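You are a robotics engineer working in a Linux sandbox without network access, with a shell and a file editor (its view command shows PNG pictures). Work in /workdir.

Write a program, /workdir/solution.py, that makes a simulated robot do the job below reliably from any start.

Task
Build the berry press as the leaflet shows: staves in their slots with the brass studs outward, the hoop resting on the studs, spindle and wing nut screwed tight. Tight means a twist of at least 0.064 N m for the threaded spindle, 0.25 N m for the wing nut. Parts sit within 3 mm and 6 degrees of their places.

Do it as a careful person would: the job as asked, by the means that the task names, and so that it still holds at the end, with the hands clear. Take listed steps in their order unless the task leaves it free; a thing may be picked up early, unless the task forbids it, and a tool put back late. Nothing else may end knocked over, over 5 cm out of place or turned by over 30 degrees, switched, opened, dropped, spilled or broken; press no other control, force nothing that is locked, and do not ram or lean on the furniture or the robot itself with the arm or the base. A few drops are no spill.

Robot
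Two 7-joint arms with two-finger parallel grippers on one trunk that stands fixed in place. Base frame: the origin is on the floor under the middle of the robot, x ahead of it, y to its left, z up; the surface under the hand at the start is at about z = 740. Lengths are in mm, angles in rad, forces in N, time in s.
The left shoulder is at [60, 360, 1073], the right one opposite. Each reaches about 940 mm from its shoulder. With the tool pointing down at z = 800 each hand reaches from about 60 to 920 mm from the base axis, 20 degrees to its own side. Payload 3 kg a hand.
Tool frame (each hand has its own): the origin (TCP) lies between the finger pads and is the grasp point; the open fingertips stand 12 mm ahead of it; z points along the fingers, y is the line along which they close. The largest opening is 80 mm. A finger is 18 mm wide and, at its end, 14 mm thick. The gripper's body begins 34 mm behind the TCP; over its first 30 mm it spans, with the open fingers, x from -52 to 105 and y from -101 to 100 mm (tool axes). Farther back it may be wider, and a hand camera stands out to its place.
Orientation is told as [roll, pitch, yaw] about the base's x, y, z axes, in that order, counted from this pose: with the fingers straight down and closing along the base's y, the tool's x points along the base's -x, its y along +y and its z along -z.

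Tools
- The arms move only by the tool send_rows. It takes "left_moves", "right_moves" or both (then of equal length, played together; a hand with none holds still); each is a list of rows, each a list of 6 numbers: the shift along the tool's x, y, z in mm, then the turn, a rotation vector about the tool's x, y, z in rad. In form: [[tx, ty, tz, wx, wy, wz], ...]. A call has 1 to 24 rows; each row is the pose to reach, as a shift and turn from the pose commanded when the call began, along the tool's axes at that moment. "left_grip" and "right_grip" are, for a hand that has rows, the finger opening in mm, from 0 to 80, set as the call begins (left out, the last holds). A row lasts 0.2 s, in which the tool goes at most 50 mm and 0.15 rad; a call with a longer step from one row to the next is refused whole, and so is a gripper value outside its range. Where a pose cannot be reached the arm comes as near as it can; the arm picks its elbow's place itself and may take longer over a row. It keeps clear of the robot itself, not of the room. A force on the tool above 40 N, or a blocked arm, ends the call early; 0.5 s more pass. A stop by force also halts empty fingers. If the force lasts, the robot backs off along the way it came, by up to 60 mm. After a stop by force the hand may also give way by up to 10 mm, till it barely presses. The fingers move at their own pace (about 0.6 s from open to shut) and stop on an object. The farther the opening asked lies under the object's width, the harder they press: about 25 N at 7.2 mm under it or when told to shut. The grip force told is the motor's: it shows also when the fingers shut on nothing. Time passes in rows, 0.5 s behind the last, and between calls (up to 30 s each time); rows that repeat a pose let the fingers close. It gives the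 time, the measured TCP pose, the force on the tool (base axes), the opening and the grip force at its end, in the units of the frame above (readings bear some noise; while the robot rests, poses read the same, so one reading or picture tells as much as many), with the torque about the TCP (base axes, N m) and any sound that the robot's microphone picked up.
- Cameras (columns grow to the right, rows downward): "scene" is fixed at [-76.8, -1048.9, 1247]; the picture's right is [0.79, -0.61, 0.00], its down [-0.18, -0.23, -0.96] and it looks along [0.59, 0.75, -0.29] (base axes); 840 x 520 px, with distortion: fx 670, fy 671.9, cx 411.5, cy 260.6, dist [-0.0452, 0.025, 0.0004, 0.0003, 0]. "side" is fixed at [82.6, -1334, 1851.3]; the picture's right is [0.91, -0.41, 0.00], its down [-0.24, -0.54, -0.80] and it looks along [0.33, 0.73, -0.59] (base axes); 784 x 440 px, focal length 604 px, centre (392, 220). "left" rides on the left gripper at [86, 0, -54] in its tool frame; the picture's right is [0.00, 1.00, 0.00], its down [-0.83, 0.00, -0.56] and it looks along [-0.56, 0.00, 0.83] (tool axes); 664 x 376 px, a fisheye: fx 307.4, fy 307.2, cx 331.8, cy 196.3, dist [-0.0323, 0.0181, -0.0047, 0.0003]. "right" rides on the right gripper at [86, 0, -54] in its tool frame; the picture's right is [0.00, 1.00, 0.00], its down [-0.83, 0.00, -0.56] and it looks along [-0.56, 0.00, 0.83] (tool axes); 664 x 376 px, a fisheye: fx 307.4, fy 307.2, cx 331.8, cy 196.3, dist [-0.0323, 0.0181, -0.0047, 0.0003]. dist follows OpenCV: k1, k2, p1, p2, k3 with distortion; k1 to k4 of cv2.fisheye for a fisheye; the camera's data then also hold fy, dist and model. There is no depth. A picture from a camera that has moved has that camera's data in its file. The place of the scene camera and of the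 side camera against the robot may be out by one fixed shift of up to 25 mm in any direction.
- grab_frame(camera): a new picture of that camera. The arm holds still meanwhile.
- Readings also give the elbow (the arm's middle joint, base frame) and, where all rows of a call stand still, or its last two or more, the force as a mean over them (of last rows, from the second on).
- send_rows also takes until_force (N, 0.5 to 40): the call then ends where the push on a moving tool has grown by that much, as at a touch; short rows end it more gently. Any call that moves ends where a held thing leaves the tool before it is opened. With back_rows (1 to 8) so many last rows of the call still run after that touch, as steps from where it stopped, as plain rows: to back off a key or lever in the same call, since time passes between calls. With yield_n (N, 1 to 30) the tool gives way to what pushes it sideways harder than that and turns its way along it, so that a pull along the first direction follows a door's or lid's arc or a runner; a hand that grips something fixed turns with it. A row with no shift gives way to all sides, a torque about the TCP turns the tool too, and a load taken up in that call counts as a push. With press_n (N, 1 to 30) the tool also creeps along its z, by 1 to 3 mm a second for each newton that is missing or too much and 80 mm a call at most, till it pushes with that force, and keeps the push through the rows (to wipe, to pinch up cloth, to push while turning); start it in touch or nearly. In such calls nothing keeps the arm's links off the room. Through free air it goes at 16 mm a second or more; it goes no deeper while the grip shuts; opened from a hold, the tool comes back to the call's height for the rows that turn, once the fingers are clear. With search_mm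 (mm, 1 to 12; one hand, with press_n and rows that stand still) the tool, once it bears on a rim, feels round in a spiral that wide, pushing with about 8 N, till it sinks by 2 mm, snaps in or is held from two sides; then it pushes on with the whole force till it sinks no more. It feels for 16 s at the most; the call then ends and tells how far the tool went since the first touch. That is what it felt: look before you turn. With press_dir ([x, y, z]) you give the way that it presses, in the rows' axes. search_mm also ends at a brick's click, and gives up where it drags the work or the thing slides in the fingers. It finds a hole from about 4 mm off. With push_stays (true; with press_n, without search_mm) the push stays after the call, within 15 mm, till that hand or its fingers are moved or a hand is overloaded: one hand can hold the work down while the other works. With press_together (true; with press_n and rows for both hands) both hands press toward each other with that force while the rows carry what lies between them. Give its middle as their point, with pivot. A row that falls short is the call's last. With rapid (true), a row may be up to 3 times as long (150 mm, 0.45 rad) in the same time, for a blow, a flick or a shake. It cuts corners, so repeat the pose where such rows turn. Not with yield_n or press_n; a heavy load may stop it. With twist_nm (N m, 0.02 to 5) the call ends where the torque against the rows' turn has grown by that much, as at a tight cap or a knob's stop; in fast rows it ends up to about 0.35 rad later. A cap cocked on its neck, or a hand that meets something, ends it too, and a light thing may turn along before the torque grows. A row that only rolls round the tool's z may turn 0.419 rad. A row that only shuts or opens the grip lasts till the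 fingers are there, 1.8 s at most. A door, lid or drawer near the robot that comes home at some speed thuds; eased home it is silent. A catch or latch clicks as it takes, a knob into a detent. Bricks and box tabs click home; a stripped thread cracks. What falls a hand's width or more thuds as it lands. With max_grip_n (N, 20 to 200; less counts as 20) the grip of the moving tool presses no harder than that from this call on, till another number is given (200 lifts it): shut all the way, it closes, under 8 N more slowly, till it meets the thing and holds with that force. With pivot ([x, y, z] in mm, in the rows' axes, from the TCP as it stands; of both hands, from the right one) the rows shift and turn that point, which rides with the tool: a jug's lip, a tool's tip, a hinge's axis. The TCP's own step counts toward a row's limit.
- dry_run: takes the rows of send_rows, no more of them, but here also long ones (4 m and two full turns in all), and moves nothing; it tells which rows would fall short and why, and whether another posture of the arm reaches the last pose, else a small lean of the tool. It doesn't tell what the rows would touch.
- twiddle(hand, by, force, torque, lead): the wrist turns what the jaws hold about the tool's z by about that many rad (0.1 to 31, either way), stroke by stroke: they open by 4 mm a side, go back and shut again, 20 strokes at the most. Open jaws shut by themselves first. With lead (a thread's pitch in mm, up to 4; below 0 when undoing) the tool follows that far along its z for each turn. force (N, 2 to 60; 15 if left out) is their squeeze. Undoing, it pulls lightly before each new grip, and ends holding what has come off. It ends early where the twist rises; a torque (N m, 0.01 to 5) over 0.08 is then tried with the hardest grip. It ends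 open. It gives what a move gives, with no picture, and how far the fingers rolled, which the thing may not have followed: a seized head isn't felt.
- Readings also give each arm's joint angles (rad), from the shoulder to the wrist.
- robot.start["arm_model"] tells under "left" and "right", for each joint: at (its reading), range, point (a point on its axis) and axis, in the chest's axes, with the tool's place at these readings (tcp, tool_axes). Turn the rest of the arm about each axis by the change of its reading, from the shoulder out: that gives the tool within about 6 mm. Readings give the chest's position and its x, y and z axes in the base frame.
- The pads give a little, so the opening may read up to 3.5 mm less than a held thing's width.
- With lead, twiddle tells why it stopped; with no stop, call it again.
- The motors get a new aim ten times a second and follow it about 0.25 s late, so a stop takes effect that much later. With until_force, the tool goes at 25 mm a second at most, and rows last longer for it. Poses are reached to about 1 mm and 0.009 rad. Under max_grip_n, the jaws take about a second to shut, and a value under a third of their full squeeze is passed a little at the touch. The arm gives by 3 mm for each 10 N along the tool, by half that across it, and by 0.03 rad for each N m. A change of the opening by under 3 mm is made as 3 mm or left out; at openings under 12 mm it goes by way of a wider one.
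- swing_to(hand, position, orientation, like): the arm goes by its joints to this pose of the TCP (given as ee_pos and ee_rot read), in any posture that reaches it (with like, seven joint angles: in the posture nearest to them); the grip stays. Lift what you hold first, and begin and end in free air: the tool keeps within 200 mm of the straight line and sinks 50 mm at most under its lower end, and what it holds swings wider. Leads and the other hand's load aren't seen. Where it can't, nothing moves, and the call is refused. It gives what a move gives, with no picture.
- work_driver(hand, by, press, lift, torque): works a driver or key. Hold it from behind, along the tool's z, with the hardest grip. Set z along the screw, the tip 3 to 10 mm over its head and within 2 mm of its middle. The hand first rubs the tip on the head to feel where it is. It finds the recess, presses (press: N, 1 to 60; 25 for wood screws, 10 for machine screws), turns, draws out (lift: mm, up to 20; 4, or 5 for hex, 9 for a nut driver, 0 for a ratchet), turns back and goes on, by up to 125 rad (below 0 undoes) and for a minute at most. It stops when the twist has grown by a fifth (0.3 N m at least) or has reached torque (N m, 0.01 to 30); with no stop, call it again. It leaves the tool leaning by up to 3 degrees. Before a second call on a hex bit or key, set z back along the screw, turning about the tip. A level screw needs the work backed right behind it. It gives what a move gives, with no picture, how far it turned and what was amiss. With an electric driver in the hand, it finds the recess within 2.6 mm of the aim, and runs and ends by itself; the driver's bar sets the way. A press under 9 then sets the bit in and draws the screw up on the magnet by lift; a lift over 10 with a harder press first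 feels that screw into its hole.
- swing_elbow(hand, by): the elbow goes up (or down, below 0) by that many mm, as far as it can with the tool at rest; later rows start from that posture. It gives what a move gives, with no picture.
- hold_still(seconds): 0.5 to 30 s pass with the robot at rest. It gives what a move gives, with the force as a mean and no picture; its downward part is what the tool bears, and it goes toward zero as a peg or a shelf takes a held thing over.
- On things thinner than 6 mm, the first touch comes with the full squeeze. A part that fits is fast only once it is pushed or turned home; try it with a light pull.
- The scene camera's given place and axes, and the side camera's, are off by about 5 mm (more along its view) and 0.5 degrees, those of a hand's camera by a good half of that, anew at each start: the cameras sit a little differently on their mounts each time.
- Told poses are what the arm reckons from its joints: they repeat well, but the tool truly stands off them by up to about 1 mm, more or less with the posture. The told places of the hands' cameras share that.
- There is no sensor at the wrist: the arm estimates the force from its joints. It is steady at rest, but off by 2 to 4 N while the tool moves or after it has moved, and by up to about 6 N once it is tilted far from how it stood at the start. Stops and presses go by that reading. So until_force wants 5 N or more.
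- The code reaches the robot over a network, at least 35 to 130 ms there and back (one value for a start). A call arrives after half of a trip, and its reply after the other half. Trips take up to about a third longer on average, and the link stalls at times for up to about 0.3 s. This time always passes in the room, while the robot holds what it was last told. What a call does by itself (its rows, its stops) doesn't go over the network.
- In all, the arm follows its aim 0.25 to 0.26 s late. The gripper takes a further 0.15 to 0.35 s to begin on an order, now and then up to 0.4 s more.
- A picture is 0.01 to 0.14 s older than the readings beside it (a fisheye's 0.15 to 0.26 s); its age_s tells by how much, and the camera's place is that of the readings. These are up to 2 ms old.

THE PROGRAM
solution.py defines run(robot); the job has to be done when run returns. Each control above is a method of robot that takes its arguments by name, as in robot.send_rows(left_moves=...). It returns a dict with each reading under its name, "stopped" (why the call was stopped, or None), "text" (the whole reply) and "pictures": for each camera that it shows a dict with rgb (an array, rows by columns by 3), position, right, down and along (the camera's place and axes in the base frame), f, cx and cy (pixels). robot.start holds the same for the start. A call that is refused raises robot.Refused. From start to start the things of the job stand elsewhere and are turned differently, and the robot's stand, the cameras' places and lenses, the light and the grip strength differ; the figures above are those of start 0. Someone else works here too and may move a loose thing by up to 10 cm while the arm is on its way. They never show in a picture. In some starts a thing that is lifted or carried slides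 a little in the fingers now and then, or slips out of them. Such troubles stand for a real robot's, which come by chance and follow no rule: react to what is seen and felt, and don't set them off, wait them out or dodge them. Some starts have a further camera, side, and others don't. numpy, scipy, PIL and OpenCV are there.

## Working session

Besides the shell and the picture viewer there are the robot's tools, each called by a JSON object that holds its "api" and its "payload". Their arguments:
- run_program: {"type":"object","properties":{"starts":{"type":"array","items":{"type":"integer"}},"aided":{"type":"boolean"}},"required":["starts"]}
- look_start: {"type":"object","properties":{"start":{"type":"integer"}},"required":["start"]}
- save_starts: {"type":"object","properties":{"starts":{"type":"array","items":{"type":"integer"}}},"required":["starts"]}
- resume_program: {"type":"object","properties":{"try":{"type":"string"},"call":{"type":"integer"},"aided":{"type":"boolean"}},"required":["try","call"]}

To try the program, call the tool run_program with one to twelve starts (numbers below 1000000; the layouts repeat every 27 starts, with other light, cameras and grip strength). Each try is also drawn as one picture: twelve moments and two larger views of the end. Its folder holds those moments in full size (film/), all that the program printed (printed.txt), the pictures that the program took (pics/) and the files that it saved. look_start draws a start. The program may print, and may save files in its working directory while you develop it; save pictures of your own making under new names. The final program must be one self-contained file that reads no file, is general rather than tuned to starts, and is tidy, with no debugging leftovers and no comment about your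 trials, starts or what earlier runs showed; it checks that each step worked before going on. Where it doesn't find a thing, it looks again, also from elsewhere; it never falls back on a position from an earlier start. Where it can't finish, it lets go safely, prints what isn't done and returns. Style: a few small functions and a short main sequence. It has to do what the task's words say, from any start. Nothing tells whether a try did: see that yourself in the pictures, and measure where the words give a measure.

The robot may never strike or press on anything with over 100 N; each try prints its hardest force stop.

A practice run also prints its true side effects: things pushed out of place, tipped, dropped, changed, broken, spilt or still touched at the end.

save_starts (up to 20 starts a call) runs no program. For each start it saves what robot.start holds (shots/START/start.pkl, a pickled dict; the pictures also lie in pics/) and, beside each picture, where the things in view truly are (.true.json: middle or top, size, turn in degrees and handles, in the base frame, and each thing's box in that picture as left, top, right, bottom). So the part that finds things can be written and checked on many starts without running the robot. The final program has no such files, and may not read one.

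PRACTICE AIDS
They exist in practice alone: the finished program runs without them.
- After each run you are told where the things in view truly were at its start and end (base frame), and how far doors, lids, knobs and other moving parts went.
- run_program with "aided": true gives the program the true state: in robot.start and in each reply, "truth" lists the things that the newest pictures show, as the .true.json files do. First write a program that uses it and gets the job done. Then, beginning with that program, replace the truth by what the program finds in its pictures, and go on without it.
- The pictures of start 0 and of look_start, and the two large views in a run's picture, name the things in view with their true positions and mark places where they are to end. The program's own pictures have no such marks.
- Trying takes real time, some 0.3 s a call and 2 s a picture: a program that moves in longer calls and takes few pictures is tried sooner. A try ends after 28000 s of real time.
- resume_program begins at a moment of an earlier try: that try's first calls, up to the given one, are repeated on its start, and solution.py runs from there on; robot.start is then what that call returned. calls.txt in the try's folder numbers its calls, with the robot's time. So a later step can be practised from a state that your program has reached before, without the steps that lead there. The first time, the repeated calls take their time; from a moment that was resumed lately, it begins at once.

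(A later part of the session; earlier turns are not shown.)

```bash
cd /workdir && cat src/g_work.py
```

```text
# ---------------------------------------------------------------- taking and fitting

Seat = collections.namedtuple("Seat", "place entry")
SINK = 4


def take(scene, things, goals):
    """Grips one of the things in a way that suits one of the goals. Gives the plan, or None if no grip suits."""
    for _ in range(8):
        plan = best_plan(scene, [thing for thing in things if thing.place is not None], goals)
        if plan is None:
            return None
        _, hand, thing, grip, _ = plan
        opening, expected = grip.width + PLAY, thing.place @ grip.tool
        scene.go(hand, expected @ HOVER, grip=opening)
        if not scene.follow(hand.look(), thing):
            thing.misses.append(expected)
            scene.find_again(thing, thing.place)
            continue
        tool = thing.place @ grip.tool
        if differ(expected, tool, 10, 0.25) or hand.strain(tool) + crowding(scene, hand, tool, opening, thing) == np.inf:
            continue
        tool = shift(z=max(0, 1 - floor_gap(scene, tool, opening))) @ tool
        hand.move(tool @ shift(z=-25)) or hand.move(tool, pace=4, until_force=10)
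        if not differ(hand.tool, tool, 3, 0.05):
            x, _, z, _, pitch, _ = as_row(inv(hand.tool) @ thing.place @ grip.tool)
            hand.set_fingers(0)
            if hand.holds(grip.width):
                hand.load = Load(thing, pose((x, 0, z), (0, pitch, 0)) @ inv(grip.tool), grip.width, thing.place)
                return plan
            hand.set_fingers(opening)
        thing.misses.append(tool)
        hand.move(tool @ HOVER)
    return None


def check_hold(scene, hand):
    """Sees how the load sits between the fingers now: as before, slid down a little, or shifted and tipped."""
    view, (thing, hold, _, _) = hand.look().behind(scene.besides(hand.load.thing)), hand.load
    shape, place, axes = thing.kind.shape, view.tool @ hold, view.tool @ turn(x=PI / 2)
    if thing.kind is not SPRING and len(view.visible(shape, inv(view.camera) @ place)) >= 12:
        tries = [view.settle(shape, [place], 0, (0.4, 0.7, 0.3, 0.005, 0.005, 0.01), axes),
                 view.settle(shape, [shift(z=-z) @ place for z in range(2, 16)], 0, (0.5, 1, 0.3, 0.005, 0.005, 0.015), axes),
                 view.settle(shape, [view.tool @ turn(y=angle) @ hold for angle in np.arange(-0.6, 0.61, 0.03)], 12,
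                             (2, 2, 0.3, 0.005, 0.005, 0.05), axes)]
        place = tries[np.argmax([seen.agreement - doubt for seen, doubt in zip(tries, (0, 0.06, 0.14))])].place
    thing.place, hand.load = place, hand.load._replace(hold=inv(view.tool) @ place)
    return view


def release(hand):
    """Opens the fingers. Tells whether the load was still between them."""
    (thing, hold, width, _), hand.load = hand.load, None
    held, thing.place = hand.holds(width), hand.tool @ hold
    hand.set_fingers(width + PLAY)
    return held


def recover(scene, thing, origin):
    """Seeks a thing that has slipped out: under where it was last held, and where it came from."""
    below = scene.flat(thing.kind, thing.place)
    scene.find_again(thing, *[below] * (norm((below - origin)[:2, 3]) > 50), origin)


def set_down(scene, hand, place):
    """Puts the load gently at a free place."""
    thing, _, width, origin = hand.load
    tool_at = lambda height: shift(z=height) @ place @ inv(hand.load.hold)
    scene.go(hand, tool_at(40))
    if hand.holds(width):
        check_hold(scene, hand)
        hand.move(tool_at(40), tool_at(12))
        hand.move(tool_at(-1), pace=2, until_force=6)
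    held = release(hand)
    hand.move(hand.aim @ HOVER)
    if not held:
        recover(scene, thing, origin)


def fetch(scene, things, goals):
    """Takes one of the things for one of the goals, first any that is in the press. If no grip serves both, it is set down elsewhere first."""
    known = lambda things: [thing for thing in things if thing.place is not None]
    for _ in range(8):
        choice = [thing for thing in known(things) if norm((thing.place - scene.pan.place)[:2, 3]) < 90] or things
        if plan := take(scene, choice, goals):
            return plan
        if any(plan := take(scene, [thing], stopovers(scene, thing, goals)) for thing in known(choice)):
            set_down(scene, plan.hand, plan.goal)
            continue
        for thing in known(choice):
            scene.find_again(thing, thing.place)
        scene.find(things)
    raise Stuck(f"no hand can get at the {things[0].kind.name}")


def lowest(scene, hand, tool_at, height):
    """How near to its place the hand can bring its load before it would touch the press."""
    free = lambda height: room(scene, hand, tool_at(height), hand.load.width + PLAY, hand.load.thing)
    while height > 0:
        step = min(height, max(0.5, free(height) - 1.5))
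        if free(height - step) < 1.5:
            break
        height -= step
    return height


def probe(hand, start, travel):
    """Feels its way down from start. Tells whether the load got in, rather than bearing on a rim."""
    hand.steer(start, hand.load.hold[:3, 3])
    top, first = hand.aim, min(travel, 18)
    hand.move(shift(z=-first) @ top, pace=2, until_force=8)
    if start[2, 3] - hand.tool[2, 3] < first - 2:
        return False
    if travel > first:
        hand.move(shift(z=-travel) @ top, until_force=8)
    return True


def lower(scene, hand, goal, seat):
    """Sets the load on its guide and takes it down as far as the hand can follow. Tells whether the hand may open."""
    thing, _, width, _ = hand.load
    twin = inv(scene.pan.place @ shift(z=seat.entry - SINK) @ seat.place) @ goal
    tool_at = lambda height: scene.pan.place @ shift(z=height) @ seat.place @ twin @ inv(hand.load.hold)
    scene.go(hand, scene.route(hand, hand.aim, tool_at(0), hand.load)[1])
    offsets = [(0, 0), (-1, 0), (1, 0), (0, 0), (-2, 0), (2, 0), (0, -1), (0, 1), (-3, 0), (3, 0)]
    for _ in range(16):
        if not hand.holds(width):
            return True
        view = check_hold(scene, hand)
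        if not offsets or scene.sees_pan(view) and not scene.follow(view, scene.pan):
            return False
        near = tool_at(seat.entry + 9)
        if differ(view.tool, near, 6, 0.08):
            above = at_height(near, max(near[2, 3], hand.aim[2, 3]))
            hand.move(above, above) or hand.move(near, until_force=8)
            continue
        aside = pose(np.dot(offsets.pop(0), [unit(np.cross(near[:3, 1], [0, 0, 1])), near[:3, 1]]))
        if probe(hand, aside @ tool_at(seat.entry + 4), seat.entry + 4 - lowest(scene, hand, tool_at, seat.entry)):
            if thing.kind is not STAVE or not hand.holds(width):
                return True
            check_hold(scene, hand)
            if norm((thing.place - scene.pan.place @ seat.place)[:2, 3]) < 4.5:
                return True
        hand.move(at_height(hand.aim, near[2, 3]))
    return False


def inspect(scene, hand, thing, seat):
    """Looks at the press from above. Tells whether the thing sits in its place, and if so notes that."""
    for yaw in (0, 0.9 if hand.wound < 0 else -0.9):
        tool = pose((scene.pan.place @ seat.place)[:3, 3]) @ turn(z=swing_and_yaw(hand.aim)[1] + yaw) @ DOWN
        tool = at_height(tool, scene.pan.place[2, 3] + 240)
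        hand.move(at_height(hand.aim, max(tool[2, 3], hand.aim[2, 3])), tool)
        view = hand.look()
        scene.follow(view, scene.pan)
        targets = [scene.pan.place @ seat.place @ twist for twist in spun(48 if thing.kind is NUT else 1, span=PI)]
        seen = view.behind(scene.besides(thing)).settle(thing.kind.shape, targets, 0, (0.7, 0.7, 1.5, 0.02, 0.02, 0.04))
        seen = way_round([view], thing.kind, seen)
        target = min(targets, key=lambda place: norm(place - seen.place))
        if seen.agreement > 0.52 and not differ(target, seen.place, 3, 0.09):
            thing.place = target
            return True
    return False


def fit_part(scene, things, seat):
    """Takes one of the things and puts it in its place in the press."""
    for _ in range(7):
        goal = scene.pan.place @ shift(z=seat.entry - SINK) @ seat.place
        _, hand, thing, _, goal = fetch(scene, things, [goal @ twin for twin in things[0].kind.twins])
        origin = thing.place
        if not lower(scene, hand, goal, seat):
            set_down(scene, hand, origin)
            scene.find_pan(scene.pan.place[:3, 3])
            draw_pan_near(scene)
            continue
        held = release(hand)
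        if norm((thing.place - goal)[:2, 3]) < 30 and inspect(scene, hand, thing, seat):
            scene.fitted.append(thing)
            return thing
        scene.find_again(thing, thing.place) if held else recover(scene, thing, origin)
    raise Stuck(f"the {things[0].kind.name} does not stay in its place")


def draw_pan_near(scene):
    """Slides the pan by its rim to where both hands can work on it."""
    for _ in range(3):
        goal = work_place(scene)
        if goal is None or not (plan := take(scene, [scene.pan], [goal])):
            return
        hand, hold = plan.hand, plan.hand.load.hold
        hand.move(pose((goal - scene.pan.place)[:3, 3] * (1, 1, 0)) @ hand.aim, pace=12)
        scene.note(scene.pan, hand.tool @ hold)
        hand.load = None
        hand.set_fingers(plan.grip.width + PLAY)
        scene.find_pan(scene.pan.place[:3, 3])


# ---------------------------------------------------------------- screwing

LEAD = 1.75
SPINDLE_TWIST, NUT_TWIST = 0.1, 0.45


def straddle(scene, thing):
    """Puts open fingers round a thing that stands on its thread."""
    options = [(hand, thing.place @ grip.tool, grip) for hand in scene.hands for grip in thing.kind.grips if grip.cost == 0]
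    hand, tool, grip = min(options, key=lambda option: option[0].strain(option[1]) + norm(option[0].aim - option[1]) / 100)
    scene.go(hand, tool @ shift(z=-30), grip=grip.width + PLAY)
    hand.steer(tool @ shift(z=-22), np.zeros(3))
    hand.move(hand.aim @ shift(z=22), until_force=10)
    return hand, grip


def twirl(hand, grip):
    """Screws in the round spindle. Tells whether it got tight."""
    for _ in range(4):
        stopped = hand.read(hand.robot.twiddle(hand=hand.side, by=31, force=30, lead=LEAD, torque=SPINDLE_TWIST))["stopped"]
        hand.aim = hand.tool
        if stopped:
            return "torque asked for" in stopped
    return False


def half_turns(hand, grip):
    """Screws down the wing nut by its wing tips, half a turn at a time. Tells whether it got tight."""
    for _ in range(18):
        hand.set_fingers(0)
        if not hand.holds(grip.width):
            return False
        if stopped := hand.send(rolled(hand.aim, hand.wound + 1.4, 0.3), twist_nm=NUT_TWIST):
            return "torque" in stopped
        lower_down = hand.aim @ shift(z=LEAD / 2)
        hand.send([lower_down] * 4 + rolled(lower_down, -PI, 0.4), grip=grip.width + PLAY)
    return False


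def screw(scene, thing, turning, seat):
    """Turns a thing that stands on its thread till it is tight and all the way down."""
    for _ in range(3):
        hand, grip = straddle(scene, thing)
        tight = turning(hand, grip)
        hand.set_fingers(grip.width + PLAY)
        thing.place = hand.tool @ inv(grip.tool)
        if inspect(scene, hand, thing, seat) and tight:
            return
    raise Stuck(f"the {thing.kind.name} is not screwed tight")


# ---------------------------------------------------------------- the job

TOP = 190.5


def on_spindle(height):
    return Seat(shift(z=height), TOP - height)


STEPS = [(SPINDLE, Seat(shift(z=29.3), 4.1)), (STRAINER, on_spindle(33.4)), (SPRING, on_spindle(55.4)),
         *[(STAVE, Seat(slot, 18.2)) for slot in SLOTS[::2] + SLOTS[1::2]], (HOOP, Seat(shift(z=113), 21)), (PLATE, on_spindle(111.4)),
         (SPACER, on_spindle(141.4)), (SPACER, on_spindle(157.4)), (WASHER, on_spindle(173.4)), (NUT, on_spindle(TOP - 2.5))]


def survey(scene):
    """Finds the boards, the pan and all the parts. Gives each camera's picture of its own fingers."""
    for hand in scene.hands:
        hand.move(at_height(hand.aim, hand.home[2, 3]), hand.home, grip=80)
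    pads_seen = [scene.measure_mount(hand) for hand in scene.hands]
    for hand in scene.hands:
        scene.find_bench(hand)
        hand.move(hand.home)
    scene.add(SPINDLE, scene.bench @ SOCKET)
    for place in RACK:
        scene.add(STAVE, scene.bench @ place)
    scene.find_pan(moved(scene.bench, np.array([80, 0, 0])))
    scene.find([scene.add(kind) for kind in (PLATE, STRAINER, SPACER, SPACER, WASHER, NUT, SPRING, HOOP)])
    return pads_seen


def prepare(scene):
    """Finds everything, draws the pan within reach and sets the cameras by it."""
    for hand, own_pads in zip(scene.hands, survey(scene)):
        for _ in range(3):
            draw_pan_near(scene)
            if scene.calibrate(hand, own_pads):
                break
            scene.find_pan(scene.pan.place[:3, 3])


def build(scene):
    """Fits the parts in the leaflet's order."""
    for kind, seat in STEPS[len(scene.fitted):]:
        thing = fit_part(scene, [thing for thing in scene.things if thing.kind is kind and thing not in scene.fitted], seat)
        if kind is SPINDLE:
            screw(scene, thing, twirl, Seat(shift(z=22.5), 0))
        if kind is NUT:
            screw(scene, thing, half_turns, on_spindle(177.4))


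def run(robot):
    scene = Scene(robot)
    try:
        prepare(scene)
        build(scene)
    except (Stuck, robot.Refused) as trouble:
        left = collections.Counter(kind.name for kind, _ in STEPS[len(scene.fitted):])
        print(f"Not finished: {trouble}. Still to fit:", ", ".join(f"{count} x {name}" for name, count in left.items()) or "nothing")
    for hand in scene.hands if scene.bench is not None else ():
        if hand.load:
            set_down(scene, hand, hand.load.origin)
        scene.park(hand)
```

```bash
cd /workdir && cat src/a_geometry.py src/b_things.py
```

```text
"""Builds the berry press. Lengths are in mm, angles in rad; a pose is a 4 x 4 matrix."""
import collections
import functools
import itertools

import cv2
import numpy as np
from numpy.linalg import inv, norm
from scipy.spatial.transform import Rotation

PI = np.pi
AFAR = np.array([0, 1000, 0])
STILL = np.eye(4)
DOWN = np.diag([-1.0, 1, -1, 1])


# ---------------------------------------------------------------- poses and solids

def pose(position=(0, 0, 0), turn=(0, 0, 0)):
    matrix = np.eye(4)
    matrix[:3, :3] = cv2.Rodrigues(np.array(turn, float))[0]
    matrix[:3, 3] = position
    return matrix


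def shift(x=0, y=0, z=0):
    return pose((x, y, z))


def turn(x=0, y=0, z=0):
    return pose(turn=(x, y, z))


def about(point, rotation):
    return pose(point, rotation) @ pose(-point)


def moved(frame, points):
    return points @ frame[:3, :3].T + frame[:3, 3]


def unit(vector):
    return vector / (norm(vector) + 1e-9)


def as_row(step):
    return np.r_[step[:3, 3], Rotation.from_matrix(step[:3, :3]).as_rotvec()]


def differ(first, second, distance, angle):
    step = as_row(inv(first) @ second)
    return norm(step[:3]) > distance or norm(step[3:]) > angle


def around(count):
    return np.arange(count) * 2 * PI / count


def line(start, end, step):
    """Edge elements along a line; each is a point and a second one just beside it."""
    start, span = np.array(start, float), np.subtract(end, start)
    count = max(1, int(norm(span) / step))
    shares = (np.arange(count)[:, None] + [1, 1.01]) / (count + 1)
    return start + shares[..., None] * span


def circle(radius, z, step):
    angles = around(max(12, int(2 * PI * radius / step)))[:, None] + [0, 0.01]
    return np.stack([radius * np.cos(angles), radius * np.sin(angles), np.full_like(angles, z)], -1)


def rectangle(left, right, half, z, step):
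    return chain([(left, -half, z), (right, -half, z), (right, half, z), (left, half, z), (left, -half, z)], step)


def chain(corners, step):
    return np.vstack([line(a, b, step) for a, b in zip(corners, corners[1:])])


class Box:
    def __init__(self, *spans, at=STILL):
        self.spans, self.at, self.back = np.sort(np.array(spans, float)), at, inv(at)
        self.points = self.edges(AFAR, 5)[:, 0]

    def own_axes(self, points):
        return points

    def distance(self, points):
        """Signed distance of points from the surface."""
        local = self.own_axes(moved(self.back, points))
        beyond = np.maximum(self.spans[:, 0] - local, local - self.spans[:, 1])
        return norm(np.maximum(beyond, 0), axis=-1) + np.minimum(beyond.max(-1), 0)

    def crossing(self, start, rays, spans):
        near, far = np.sort([(bound - start) / (rays + 1e-9) for bound in spans.T], 0)
        return near.max(-1), far.min(-1)

    def entry(self, eye, rays):
        """How far from the eye each ray gets in under the surface; infinite where it passes by."""
        near, far = self.crossing(moved(self.back, eye), rays @ self.at[:3, :3], self.spans + (0.25, -0.25))
        return np.where((near < far) & (near > 0), near, np.inf)

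    def edges(self, eye, step):
        pairs = itertools.combinations(itertools.product(*self.spans), 2)
        return moved(self.at, np.vstack([line(a, b, step) for a, b in pairs if np.not_equal(a, b).sum() == 1]))


class Tube(Box):
    """Given by its span of radii and its span of heights; a rod's radii start below zero."""

    def own_axes(self, points):
        return np.stack([np.hypot(points[..., 0], points[..., 1]), points[..., 2]], -1)

    def crossing(self, start, rays, spans):
        near, far = super().crossing(start[2:], rays[..., 2:], spans[1:])
        pace = norm(rays[..., :2], axis=-1) + 1e-9
        nearest = -rays[..., :2] @ start[:2] / pace
        hole, wall = [np.sqrt(np.maximum(max(r, 0) ** 2 - start[:2] @ start[:2] + nearest ** 2, 0)) for r in spans[0]]
        near = np.maximum(near, (nearest - wall) / pace)
        return np.where(abs(near * pace - nearest) < hole, (nearest + hole) / pace, near), np.minimum(far, (nearest + wall) / pace)

    def edges(self, eye, step):
        radii, heights = self.spans
        x, y, _ = moved(self.back, eye)
        grazing = np.arccos(min(1, radii[1] / np.hypot(x, y)))
        side = line((radii[1], 0, heights[0]), (radii[1], 0, heights[1]), max(step, np.ptp(heights) / 20))
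        sides = [moved(turn(z=np.arctan2(y, x) + angle), side) for angle in (grazing, -grazing)]
        return moved(self.at, np.vstack([circle(r, z, step) for r in radii if r > 0 for z in heights] + sides))


class Shape:
    """A thing made of solids. Blunt solids show no edges, marks are further edges, texture serves the rough search only."""

    def __init__(self, *sharp, blunt=(), marks=(), texture=(), step=3, colour=None):
        self.sharp, self.solids, self.marks, self.texture = sharp, [*sharp, *blunt], list(marks), list(texture)
        self.step, self.colour = step, colour
        self.points = np.vstack([solid.points for solid in self.solids] or [mark[:, 0] for mark in marks])
        self.middle = (self.points.min(0) + self.points.max(0)) / 2

    def core(self):
        """Some points well inside the thing."""
        points = np.random.default_rng(0).uniform(self.points.min(0), self.points.max(0), (9000, 3))
        return points[self.distance(points) < -1][:50]

    def distance(self, points):
        return np.min([solid.distance(points) for solid in self.solids], 0)

    def outline(self, eye, rough=False):
        """The edge elements that the thing itself does not hide from the eye."""
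        edges = np.vstack([solid.edges(eye, self.step) for solid in self.sharp] + self.marks + self.texture * rough)
        edges = edges[::len(edges) // 200 + 1] if rough else edges
        ranges = norm(edges[:, 0] - eye, axis=1)
        rays = (edges[:, 0] - eye) / ranges[:, None]
        return edges[np.min([solid.entry(eye, rays) for solid in self.solids] + [ranges], 0) >= ranges]


def gap(shape, place, obstacles):
    """The least distance between a shape and any of the (shape, pose) pairs."""
    return min([min(other.distance(moved(inv(at) @ place, shape.points)).min(),
                    shape.distance(moved(inv(place) @ at, other.points)).min()) for other, at in obstacles] + [100])


# ---------------------------------------------------------------- the kit and the gripper

Grip = collections.namedtuple("Grip", "tool width cost")
Kind = collections.namedtuple("Kind", "name shape rests grips twins")


def rod(radius, bottom, top, at=STILL):
    return Tube((-radius, radius), (bottom, top), at=at)


def spun(count, *places, span=2 * PI):
    return [turn(z=span * k / count) @ place for place in places or [STILL] for k in range(count)]


def grips(width, places, leans):
    """Tool poses in a thing's axes; leans maps each lean (above zero the camera rises) to its cost."""
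    return [Grip(place @ turn(y=lean) @ DOWN, width, cost) for place in places for lean, cost in leans.items()]


def stretched(width, height):
    """Grips at the end of the arm's reach: well leaned, and a little short of the thing's middle."""
    return grips(width, spun(24, shift(6, 0, height)), {0.8: 6, 0.95: 7})


def flip(length):
    return shift(z=length) @ turn(y=PI)


def sideways(width, length, place, leans):
    """Grips that take a thing lying on its side, from either side and near either end."""
    return grips(width, [end @ side @ place for end in (STILL, flip(length)) for side in spun(2)], leans)


def wing_tips(offset, leans):
    """Grips that take the wing nut where it lies on its side."""
    return grips(56, spun(2, *[turn(z=PI / 2 + roll) @ shift(offset, 0, 16) for roll in (0, -0.16, 0.16, -0.32, 0.32)]), leans)


def lying(height, middle, tip=turn(y=PI / 2)):
    return shift(z=height) @ tip @ shift(z=-middle)


def both_sides(opening):
    return [np.diag([1, side, 1, 1]) @ shift(y=opening / 2) for side in (1, -1)]


@functools.cache
def fingers(opening):
    blocks = ((-9, 9), (0, 14), (-7, 11)), ((-10, 10), (5, 18), (-16, -6)), ((-11, 11), (5, 27), (-40, -16))
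    return Shape(blunt=[Box(*spans, at=side) for spans in blocks for side in both_sides(opening)])


@functools.cache
def gripper(opening):
    return Shape(blunt=[*fingers(opening).solids, Box((-22, 22), (-103, 103), (-60, -34)), Box((-32, 32), (-103, 103), (-105, -60)),
                        Box((-52, -22), (-22, 22), (-84, -44)), Box((72, 112), (-16, 16), (-85, -45)),
                        Box((30, 75), (-8, 8), (-105, -68)), rod(48, -260, -105)])


def pads(opening):
    rims = [(8.8, 2, 9.23), (8.85, 9.54, 9.23), (9.7, 9.25, -5.37)], [(7.7, 9.03, -5.6), (-6.65, 7.47, -7.25), (-6.9, 2, -7)]
    return Shape(marks=[moved(shift(y=0.27) @ side, chain(rim, 1.1)) for rim in rims for side in both_sides(opening)])


GREY, OAK, DARK, BRASS, RED = (1, 1, 1.14, 0.08), (1.35, 1, 0.73, 0.1), (1.35, 1, 0.92, 0.12), (1.2, 1, 0.58, 0.17), (2.7, 1, 1.05, 0.2)
UPRIGHT = {0: 0, 0.25: 1, -0.25: 1, 0.5: 2, -0.5: 2}
ROUND = spun(16)

BENCH = Shape(*[Box((-149, 149), (126 * s, 404 * s), (0, 10)) for s in (1, -1)],
              *[Box((x - 16, x + 16), (135, 395), (10, 20)) for x in (-120, -60)],
              Tube((7.5, 16), (10, 34), at=shift(105, -360)), rod(5, 10, 24, shift(12, -365)),
              Box((-124, -61), (-372, -354), (10, 19.3)), step=6)
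TABLE_AND_LEAFLET = Shape(blunt=[Box((-400, 400), (-700, 700), (-50, 0)),
                                 Box((0, 80), (-160, 330), (0, 300), at=shift(245) @ turn(y=0.35))])
TABLE_EDGE = -200
TABLE_FRONT = Shape(marks=[line((TABLE_EDGE, -620, 0), (TABLE_EDGE, 620, 0), 4)])
OFF_TABLE = Shape(blunt=[Box((-500, TABLE_EDGE - 28), (-700, 700), (-1, 0)), Box((235, 500), (-250, 420), (-1, 0))])
RACK = [shift(x, y, 10) @ turn(z=PI) for x in (-121, -61) for y in range(161, 370, 52)]
SOCKET = shift(105, -360, 10)

SLOTS = spun(10, turn(z=PI / 10) @ shift(51.17, 0, 34))
SPOUT = rod(6, 0, 30, shift(86, 0, 33) @ turn(y=PI / 2 + 0.2))
PAN = Kind("pan", Shape(
    blunt=[Tube((82.2, 86), (20, 54)), Tube((41.7, 62.1), (20, 52.2)), rod(86, 20, 33.4), rod(68, 0, 20), SPOUT],
    marks=[circle(r, z, 5) for r, z in ((86, 54), (82.2, 54), (62.1, 52.2), (41.7, 52.2), (6.6, 33.4))]
    + [moved(slot, rectangle(-5.48, 5.48, 13.1, 18.2, 4)) for slot in SLOTS]),
    [STILL], grips(3, spun(24, *[shift(87.5, 0, 54) @ turn(z=s * PI / 2) for s in (1, -1)]), {0: 0}), [STILL])
SPINDLE = Kind(
    "spindle", Shape(rod(6, 3, 165), rod(4.9, 0, 168), step=1.5, colour=GREY), [STILL, *spun(40, lying(6, 84), span=PI)],
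    grips(12, spun(16, shift(z=155)), UPRIGHT) + sideways(12, 168, shift(-6, 0, 128), {-1.05: 3, -0.8: 3})
    + sideways(12, 168, shift(-2, 0, 150), {-0.8: 6, -0.5: 6}) + sideways(12, 168, shift(-6, 0, 100), {-1.2: 9, -PI / 2: 9}),
    ROUND + spun(16, flip(168)))
STRAINER = Kind(
    "strainer disc", Shape(Tube((6.8, 40.7), (0, 2.7)), Tube((6.8, 10.8), (2.7, 22.1)), step=2, colour=GREY), [STILL],
    grips(22, spun(16, shift(z=18.5)), {0.8: 0, 0.65: 3, 0.3: 5, 0: 4}) + stretched(22, 20), ROUND)
SPRING = Kind(
    "spring", Shape(Tube((7.3, 11.2), (1.5, 54.5)), blunt=[Tube((8.8, 9.8), (0, 56))],
                    texture=[circle(11.3, z, 2.5) for z in range(6, 52, 5)], step=2, colour=GREY),
    [STILL, *spun(14, lying(11.3, 28), span=PI)],
    grips(23, spun(16, shift(z=44)), {0: 0, -0.25: 1, 0.25: 2, -0.5: 2}) + stretched(23, 46)
    + [grip for z, cost in ((34, 3), (20, 5), (48, 5)) for grip in sideways(23, 56, shift(-4, 0, z), {-1.05: cost, -0.8: cost})]
    + grips(56, [shift(-4, 0, 28) @ turn(y=-PI / 2) @ turn(z=side * PI / 2) for side in (1, -1)], {0: 4, 0.8: 5}),
    ROUND + spun(16, flip(56)))
STAVE = Kind(
    "stave", Shape(Box((-5, 5), (-12.5, 12.5), (0, 94)), rod(4, 5, 13, shift(z=75) @ turn(y=PI / 2)),
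                   blunt=[Box((-5, 1.5), (-10.5, 10.5), (94, 100))], marks=[rectangle(-5, 1.5, 10.5, 100, 1.5)], colour=OAK),
    spun(8, span=PI) + spun(20, lying(5, 50, turn(y=-PI / 2)), lying(10.3, 50, turn(y=PI / 2 - 0.11)),
                            *[lying(12.5, 50, turn(x=side * PI / 2)) for side in (1, -1)], span=PI),
    grips(25, [shift(2, 0, 93) @ turn(z=PI)], {-0.27: 0}) + grips(25, [shift(3, 0, 100) @ turn(z=PI)], {-0.2: 4, 0: 7})
    + sideways(25, 100, shift(-8.5, 0, 88), {-0.45: 12, -0.8: 11, -1: 12}) + sideways(25, 100, shift(-7, 0, 50), {-1.2: 14, -PI / 2: 14})
    + sideways(10, 100, turn(z=PI / 2) @ shift(-2, 0, 94), {0.7: 10, 0.35: 9, 0: 9, -0.35: 9, -0.7: 10, -1: 12})
    + sideways(10, 100, turn(z=PI / 2) @ shift(-4, 0, 50), {-1.2: 14, -PI / 2: 14}),
    [STILL])
HOOP = Kind(
    "hoop", Shape(Tube((59.8, 62), (0, 16)), *[Box((-5.4, 5.4), (62 * s, 82.8 * s), (0, 16.2)) for s in (1, -1)], step=4),
    spun(12, span=PI),
    grips(12, spun(2, shift(0, 74, 14) @ turn(z=-PI / 2)), {0: 0, -0.25: 1.5, 0.25: 1.5, 0.6: 8})
    + grips(2.5, spun(6, *[shift(60.75, 0, 14) @ turn(z=side * PI / 2) for side in (1, -1)]), {0: 6, 0.25: 7, -0.25: 7, 0.6: 9}),
    spun(2))
PLATE = Kind(
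    "pressure plate", Shape(Tube((6.8, 44.7), (2, 14)), Tube((6.8, 12), (14, 30.1)), blunt=[Tube((6.8, 42.5), (0, 2))], step=2, colour=OAK),
    [STILL], grips(24, spun(16, shift(z=27.5)), UPRIGHT) + stretched(24, 29), ROUND)
SPACER = Kind(
    "spacer", Shape(Tube((7.9, 23), (0, 16)), step=2, colour=DARK), [STILL, *spun(10, lying(23, 8), span=PI)],
    grips(46, spun(16, shift(z=14)), UPRIGHT) + stretched(46, 16) + sideways(46, 16, shift(-2, 0, 9), {-1.05: 3, -0.8: 3}),
    ROUND + spun(16, flip(16)))
WASHER = Kind(
    "washer", Shape(Tube((7.4, 15), (0, 4)), step=1.5, colour=BRASS), [STILL],
    grips(30, spun(16, shift(z=6)), {0: 0}) + grips(30, spun(16, shift(z=11)), {0: 3}), ROUND + spun(16, flip(4)))
NUT = Kind(
    "wing nut", Shape(Tube((6.6, 12), (0, 19.9)), *[Box((9.8 * s, 27.5 * s), (-3.3, 3.3), (5, 25)) for s in (1, -1)], step=1.5, colour=RED),
    spun(10, span=PI) + spun(20, *[lying(12, 12, turn(x=PI / 2) @ turn(z=roll)) for roll in (0, -0.32, 0.32)]),
    grips(56, spun(2, shift(z=18) @ turn(z=PI / 2)), UPRIGHT) + grips(24, spun(2, shift(z=14)), {0: 4, 0.25: 5, -0.25: 5})
    + wing_tips(-4, {-0.8: 3, -1.05: 4, -1.2: 5}) + wing_tips(4, {0.95: 4, 1.15: 4, 1.25: 5, PI / 2: 5})
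    + grips(20, spun(2, *[shift(0, 0, 15) @ turn(x=PI / 2) @ shift(side * 22.5, 0, 5) @ twist for side in (1, -1) for twist in spun(2)]),
            {0: 5, 0.35: 5, -0.35: 5}),
    ROUND)
```

```bash
cd /workdir && cat src/c_vision.py src/d_hand.py
```

```text
# ---------------------------------------------------------------- vision

class View:
    """One picture of a hand camera, with the pose and opening of that hand."""

    def __init__(self, picture, tool, opening, mount, tint):
        self.tool, self.opening, self.camera, self.tint = tool, round(opening), tool @ mount, tint
        self.focus = np.array([picture["f"], picture["fy"]], np.float32)
        self.centre = np.array([picture["cx"], picture["cy"]], np.float32)
        self.lens = [float(k) for k in picture["dist"]]
        light = (picture["rgb"].astype(np.float32) / 255) ** 2.2
        self.light = cv2.GaussianBlur(light * (0.15 / np.percentile(light[:, 100:-100, 0], 50)), (0, 0), 0.6)
        self.field = np.zeros(light.shape[:2], np.float32)
        cv2.circle(self.field, (light.shape[1] // 2, light.shape[0] // 2), 322, 1e6, -1)
        self.field[:4] = self.field[-4:] = self.field[:, :20] = self.field[:, -20:] = 0
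        self.depth = self.field

    def edginess(self):
        """Eight layers, one for each direction: how clearly an edge runs that way near each pixel."""
        shade = np.sqrt(self.light + 0.003)
        right, down = cv2.Sobel(shade, -1, 1, 0), cv2.Sobel(shade, -1, 0, 1)
        strength = norm(np.hypot(right, down), axis=2) + 1e-6
        layers = [cv2.dilate(np.minimum(strength / 0.25, 1) * (norm(down * np.cos(a) - right * np.sin(a), axis=2) / strength) ** 8,
                             np.ones((3, 3))) for a in around(8) / 2]
        return layers - np.mean(layers, 0) / 2

    @functools.lru_cache(4)
    def likeness(self, colour):
        """How near each pixel's hue is to a colour, which is told against the boards' own and with a tolerance."""
        if colour is None:
            return np.ones_like(self.field)
        shade = np.sqrt(cv2.GaussianBlur(self.light, (0, 0), 1) / self.tint + 1e-5)
        angle = np.arccos(np.minimum(shade @ colour[:3] / norm(shade, axis=2) / norm(colour[:3]), 1))
        return (1 / (1 + (angle / colour[3] / 1.4) ** 4)).astype(np.float32)

    def pixels(self, points):
        """Where points given in the camera's axes lie in the picture."""
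        radius = np.hypot(points[..., 0], points[..., 1]) + 1e-6
        angle = np.arctan2(radius, points[..., 2])
        square, (a, b, c, d) = np.minimum(angle * angle, 2), self.lens
        scale = angle * (1 + square * (a + square * (b + square * (c + square * d)))) / radius
        return points[..., :2] * scale[..., None] * self.focus + self.centre

    def read(self, image, pixels, *layer):
        column = np.clip(pixels[..., 0] + 0.5, 0, self.field.shape[1] - 1).astype(int)
        row = np.clip(pixels[..., 1] + 0.5, 0, self.field.shape[0] - 1).astype(int)
        return image[(*layer, row, column)]

    def at(self, image, points):
        return self.read(image, self.pixels(moved(inv(self.camera), points)))

    def rays(self):
        """The line of sight of each pixel, in the camera's axes."""
        spots = (np.indices(self.field.shape)[::-1].transpose(1, 2, 0) - self.centre) / self.focus
        radius, angles = norm(spots, axis=2, keepdims=True) + 1e-9, np.linspace(0, 1.5, 60)
        radii = (self.pixels(np.c_[np.sin(angles), 0 * angles, np.cos(angles)]) - self.centre)[:, 0] / self.focus[0]
        angle = np.interp(radius, radii, angles)
        return np.dstack([spots / radius * np.sin(angle), np.cos(angle)])

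    def behind(self, things, masks=()):
        """Notes how far one sees past the fingers and these (shape, pose) pairs; masks also hide what lies just before them."""
        self.depth = self.field.copy()
        for lead, (shape, place) in [*itertools.product([-6], [(fingers(self.opening), self.tool), *things]), *itertools.product([60], masks)]:
            camera = inv(place) @ self.camera
            for solid in shape.solids:
                pixels = self.pixels(moved(inv(camera), solid.points))
                (left, top), (right, bottom) = np.maximum([pixels.min(0) - 2, pixels.max(0) + 3], 0).astype(int)
                area = np.s_[top:bottom, left:right]
                self.depth[area] = np.minimum(self.depth[area], solid.entry(camera[:3, 3], self.rays[area] @ camera[:3, :3].T) - lead)
        self.depth = cv2.erode(self.depth, np.ones((3, 3)), iterations=3 if masks else 1)
        return self

    def directions(self, edges):
        """For edge elements in the camera's axes: which layer of the edginess they belong to."""
        along = np.diff(self.pixels(edges), axis=1)[:, 0]
        return np.round(np.arctan2(along[:, 1], along[:, 0]) * 8 / PI).astype(int) % 8

    def discount(self, shape, place):
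        """Takes the edges of a known thing out of the edginess."""
        place = inv(self.camera) @ place
        edges = moved(place, self.visible(shape, place))
        for pixel, layer in zip(self.pixels(edges[:, 0]).round().astype(int), self.directions(edges)):
            for beside in (-1, 0, 1):
                cv2.circle(self.edginess[(layer + beside) % 8], pixel, 4, 0, -1)

    def match(self, edges, window, colour):
        """For edge elements in the camera's axes: the nearest edge of that colour in the picture, its normal and strength."""
        ends = self.pixels(edges)
        spot, along = ends[:, 0], ends[:, 1] - ends[:, 0]
        along /= norm(along, axis=1, keepdims=True) + 1e-12
        across = along[:, ::-1] * (-1, 1)
        steps = np.arange(-window - 1, window + 1.01, 0.25)
        grid = spot[:, None] + across[:, None] * steps[:, None]
        profile = np.mean([cv2.remap(self.light, (grid + side * along[:, None]).astype(np.float32), None, cv2.INTER_CUBIC)
                           for side in (-1.5, 0, 1.5)], 0)
        level = np.sqrt(np.maximum(profile.mean(1, keepdims=True), 0) + 0.003)
        slope = 11 * norm((profile[:, 4:] - profile[:, :-4]) / level, axis=2)
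        before, middle, after, steps = slope[:, :-2], slope[:, 1:-1], slope[:, 2:], steps[3:-3]
        peaks = (middle >= before) & (middle > after) & (middle > 0.25)
        hue = self.read(self.likeness(colour), grid)
        merit = np.minimum(middle, 1.2) * np.exp(-(steps / window) ** 2) * (0.2 + np.maximum(hue[:, :-6], hue[:, 6:]))
        best = np.arange(len(spot)), (peaks * merit).argmax(1)
        bend = np.minimum(before[best] - 2 * middle[best] + after[best], -1e-9)
        offset = steps[best[1]] + 0.25 * np.clip(0.5 * (before[best] - after[best]) / bend, -1, 1)
        return spot + across * offset[:, None], across, peaks[best] * np.minimum(middle[best], 1)

    def outline(self, shape, place, rough=False):
        """The edge elements of a thing placed in the camera's axes, thinned out where they crowd in the picture."""
        edges = shape.outline(inv(place)[:3, 3], rough)
        cells = self.pixels(moved(place, edges[:, 0])) // 1.5 @ (1, 4096)
        return edges[np.unique(cells, return_index=True)[1]]

    def visible(self, shape, place):
        edges = self.outline(shape, place)
        points = moved(place, edges[:, 0])
        return edges[self.read(self.depth, self.pixels(points)) > norm(points, axis=1)]

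    def rate(self, shape, guess, shifts):
        """How well the picture shows a thing at the guess, slid by each of the shifts."""
        place = inv(self.camera) @ guess
        edges = moved(place, self.outline(shape, place, rough=True))
        slid = (shifts @ self.camera[:3, :3])[:, None]
        pixels = self.pixels((edges[:, 0] + slid).astype(np.float32))
        shown = self.read(self.depth, pixels) > norm(edges[:, 0], axis=1)
        scores = np.where(shown, self.read(self.edginess, pixels, self.directions(edges)), 0.15).mean(1)
        if shape.colour:
            inside = self.pixels((moved(place, shape.core) + slid).astype(np.float32))
            scores *= np.minimum(1, 0.2 + self.read(self.likeness(shape.colour), inside).mean(1))
        return scores

    def scan(self, shape, guesses, reach, axes=STILL):
        """Slides each guess by up to reach along the x and y of axes. Gives (score, pose) pairs, the best first."""
        found = []
        for guess in guesses:
            steps = np.linspace(-reach, reach, 2 * int(110 * reach / norm(moved(guess, shape.middle) - self.camera[:3, 3]) + 0.9) + 1)
            shifts = np.stack(np.meshgrid(steps, steps), -1).reshape(-1, 2) @ axes[:3, :2].T
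            scores = self.rate(shape, guess, shifts)
            found.append((scores.max(), pose(shifts[scores.argmax()]) @ guess))
        return sorted(found, key=lambda pair: -pair[0])

    def settle(self, shape, guesses, reach, spread, axes=STILL):
        """Finds a thing near one of the guesses; spread tells how far it may shift and turn along the axes."""
        score, guess = self.scan(shape, guesses, reach, axes)[0]
        return Sighting(score, *refine([self], shape, guess, spread, axes))


Sighting = collections.namedtuple("Sighting", "score agreement place")


def fit(sightings, spread, windows=(4, 2.5, 1.5, 1.5)):
    """Finds the values x that lay the shapes' edges on the pictures' edges.

    A sighting is (view, shape, place), where place(x) is the shape's pose in the camera's axes;
    spread tells how far each value is expected to lie from zero. Gives x and the share of edges that agree.
    """
    spread = np.array(spread, float)
    x = np.zeros(len(spread))
    for window in windows:
        found = []
        for view, shape, place in sightings:
            edges = view.visible(shape, place(x * spread))
            if len(edges) >= 12:
                found.append((view, place, edges[:, 0], *view.match(moved(place(x * spread), edges), window, shape.colour)))
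        if not found:
            return x * spread, 0
        strength = np.concatenate([entry[-1] for entry in found])

        def misses(x):
            return np.concatenate([((view.pixels(moved(place(x * spread), points)) - spots) * across).sum(1)
                                   for view, place, points, spots, across, _ in found])

        for _ in range(3):
            miss = misses(x)
            slopes = np.array([(misses(x + nudge) - miss) / 1e-3 for nudge in 1e-3 * np.eye(len(x))])
            weighted = slopes * strength / (1 + (4 * miss / window) ** 2) / 0.6 ** 2
            x = x - np.linalg.solve(weighted @ slopes.T + np.eye(len(x)), weighted @ miss + x)
    return x * spread, np.mean(np.minimum(2 * strength, 1) / (1 + (misses(x) / 0.7) ** 4))


def refine(views, shape, guess, spread, axes=STILL, **options):
    """Corrects a thing's pose by shifts along the axes and turns about its middle. Gives the agreement and the pose."""
    frame = axes.copy()
    frame[:3, 3] = moved(guess, shape.middle)
    rest = inv(frame) @ guess
    x, agreement = fit([(view, shape, lambda x, ahead=inv(view.camera) @ frame: ahead @ pose(x[:3], x[3:]) @ rest) for view in views],
                       spread, **options)
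    return agreement, frame @ pose(x[:3], x[3:]) @ rest


# ---------------------------------------------------------------- the hands

Load = collections.namedtuple("Load", "thing hold width origin")


def swing_and_yaw(tool):
    """Splits an orientation into its lean from straight down and its turn about the vertical."""
    axis = np.cross([0, 0, -1], tool[:3, 2])
    swing = unit(axis) * np.arctan2(norm(axis), -tool[2, 2])
    upright = inv(pose(turn=swing)) @ tool @ DOWN
    return swing, np.arctan2(upright[1, 0], upright[0, 0])


def at_height(tool, z):
    return shift(z=z - tool[2, 3]) @ tool


def rolled(tool, angle, step):
    """Poses that only roll the tool round its z, and then come to rest."""
    count = int(abs(angle) / step) + 1
    return [tool @ turn(z=angle * min(row / count, 1)) for row in range(1, count + 2)]


class Hand:
    REACH, FLANGE, OFFSET, LIMB = 715, 207, 88, 385

    def __init__(self, robot, side):
        self.robot, self.side, self.sign = robot, side, 1 if side == "left" else -1
        self.read(robot.start)
        self.aim, self.tint, self.load = self.tool, np.ones(3), None
        self.shoulder = np.add(robot.start["chest position"], robot.start["arm_model"][side]["point"][0])
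        self.home = pose(self.shoulder + (340, 190 * self.sign, 0)) @ DOWN
        picture = robot.start["pictures"][side]
        axes = Rotation.from_matrix(np.transpose([picture[axis] for axis in ("right", "down", "along")]))
        self.mount = inv(self.tool) @ pose(picture["position"], axes.as_rotvec())

    def read(self, reply):
        axes = Rotation.from_euler("xyz", reply[self.side + "_ee_rot"])
        self.tool = pose(reply[self.side + "_ee_pos"], axes.as_rotvec()) @ DOWN
        self.opening = reply[self.side + "_width"]
        self.wound = self.sign * (reply[self.side + "_joint angles"][6] + PI / 4)
        return reply

    def posture(self, tool):
        """For a pose of the tool: the wrist's place, how well it is bent, and the last joint's turn from mid range."""
        flange = tool[:3, 3] - self.FLANGE * tool[:3, 2]
        half = (self.shoulder - flange) / 2
        elbow = half + (0, 0, np.sqrt(max(0, self.LIMB ** 2 - half @ half)))
        inward, forearm = unit(half @ tool[:3, :2]), unit(elbow) @ tool[:3, :2]
        wound = (np.arctan2(forearm[1], forearm[0]) + self.sign * PI / 4 + PI) % (2 * PI) - PI
        return flange + self.OFFSET * tool[:3, :2] @ inward, forearm @ inward, wound

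    def strain(self, tool):
        """What a pose of the tool costs the arm: near zero if easy, infinite if out of reach."""
        wrist, bend, wound = self.posture(tool)
        stretch = norm(wrist - self.shoulder)
        if stretch > self.REACH or bend < 0.05 or tool[2, 2] > -0.3:
            return np.inf
        return (max(0, stretch - 670) / 22) ** 2 + (max(0, 0.5 - bend) / 0.25) ** 2 + 0.1 * wound ** 2 + (wound / 2.4) ** 6

    def path(self, start, target, pace=45):
        """Poses along the straight line, one for each row, turning the way that the wrist allows."""
        (swing, yaw), (end_swing, end_yaw) = swing_and_yaw(start), swing_and_yaw(target)
        spin = (end_yaw - yaw + PI) % (2 * PI) - PI
        if abs(spin) > 0.3:
            spin += 2 * PI * np.round((self.posture(target)[2] - self.wound - spin) / (2 * PI))
        way = target[:3, 3] - start[:3, 3]
        count = int(max(norm(way) / pace, (abs(spin) + norm(end_swing - swing)) / 0.145)) + 1
        return [pose(start[:3, 3] + way * share, swing + (end_swing - swing) * share) @ turn(z=yaw + spin * share) @ DOWN
                for share in np.arange(1, count + 1) / count]

    def send(self, poses, grip=None, **options):
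        """Runs through the poses, one row each. Tells why that was cut short, if it was."""
        if grip is not None:
            options[self.side + "_grip"] = float(np.clip(grip, 0, 80))
        for first in range(0, len(poses), 24):
            rows = poses[first:first + 24]
            options[self.side + "_moves"] = [as_row(inv(self.aim) @ row).tolist() for row in rows]
            stopped = self.read(self.robot.send_rows(**options))["stopped"]
            lag = as_row(inv(rows[-1]) @ self.tool)
            self.aim = self.tool if stopped or norm(lag[:3]) > 2.5 or norm(lag[3:]) > 0.025 else rows[-1]
            if stopped or norm(lag[:3]) > 12:
                return stopped or "out of reach"

    def move(self, *targets, pace=45, **options):
        """Goes to the poses along straight lines, coming to rest at each corner."""
        rows = []
        for start, target in zip((self.aim, *targets), targets):
            rows += rows[-1:] + self.path(start, target, pace)
        return self.send(rows, **options)

    def steer(self, target, point):
        """Goes to a pose so exactly that a point given in the tool's axes is off by a few tenths at most."""
        self.move(target, target, pace=10)
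        for gain in (1, 0.8, 0.7, 0.7, 0.7):
            miss = moved(target, point) - moved(self.tool, point)
            if norm(miss[:2]) < 0.3:
                break
            aim = pose(gain * np.clip(miss, -2, 2)) @ self.aim
            self.send([shift(z=6) @ aim, aim, aim, aim])

    def set_fingers(self, opening):
        self.send([self.aim], grip=opening)

    def holds(self, width):
        return max(width - 4.5, 0.6) < self.opening < width + 3

    def look(self):
        self.read(self.robot.hold_still(seconds=0.5))
        picture = self.robot.grab_frame(camera=self.side)["pictures"][self.side]
        return View(picture, self.tool, self.opening, self.mount, self.tint)
```

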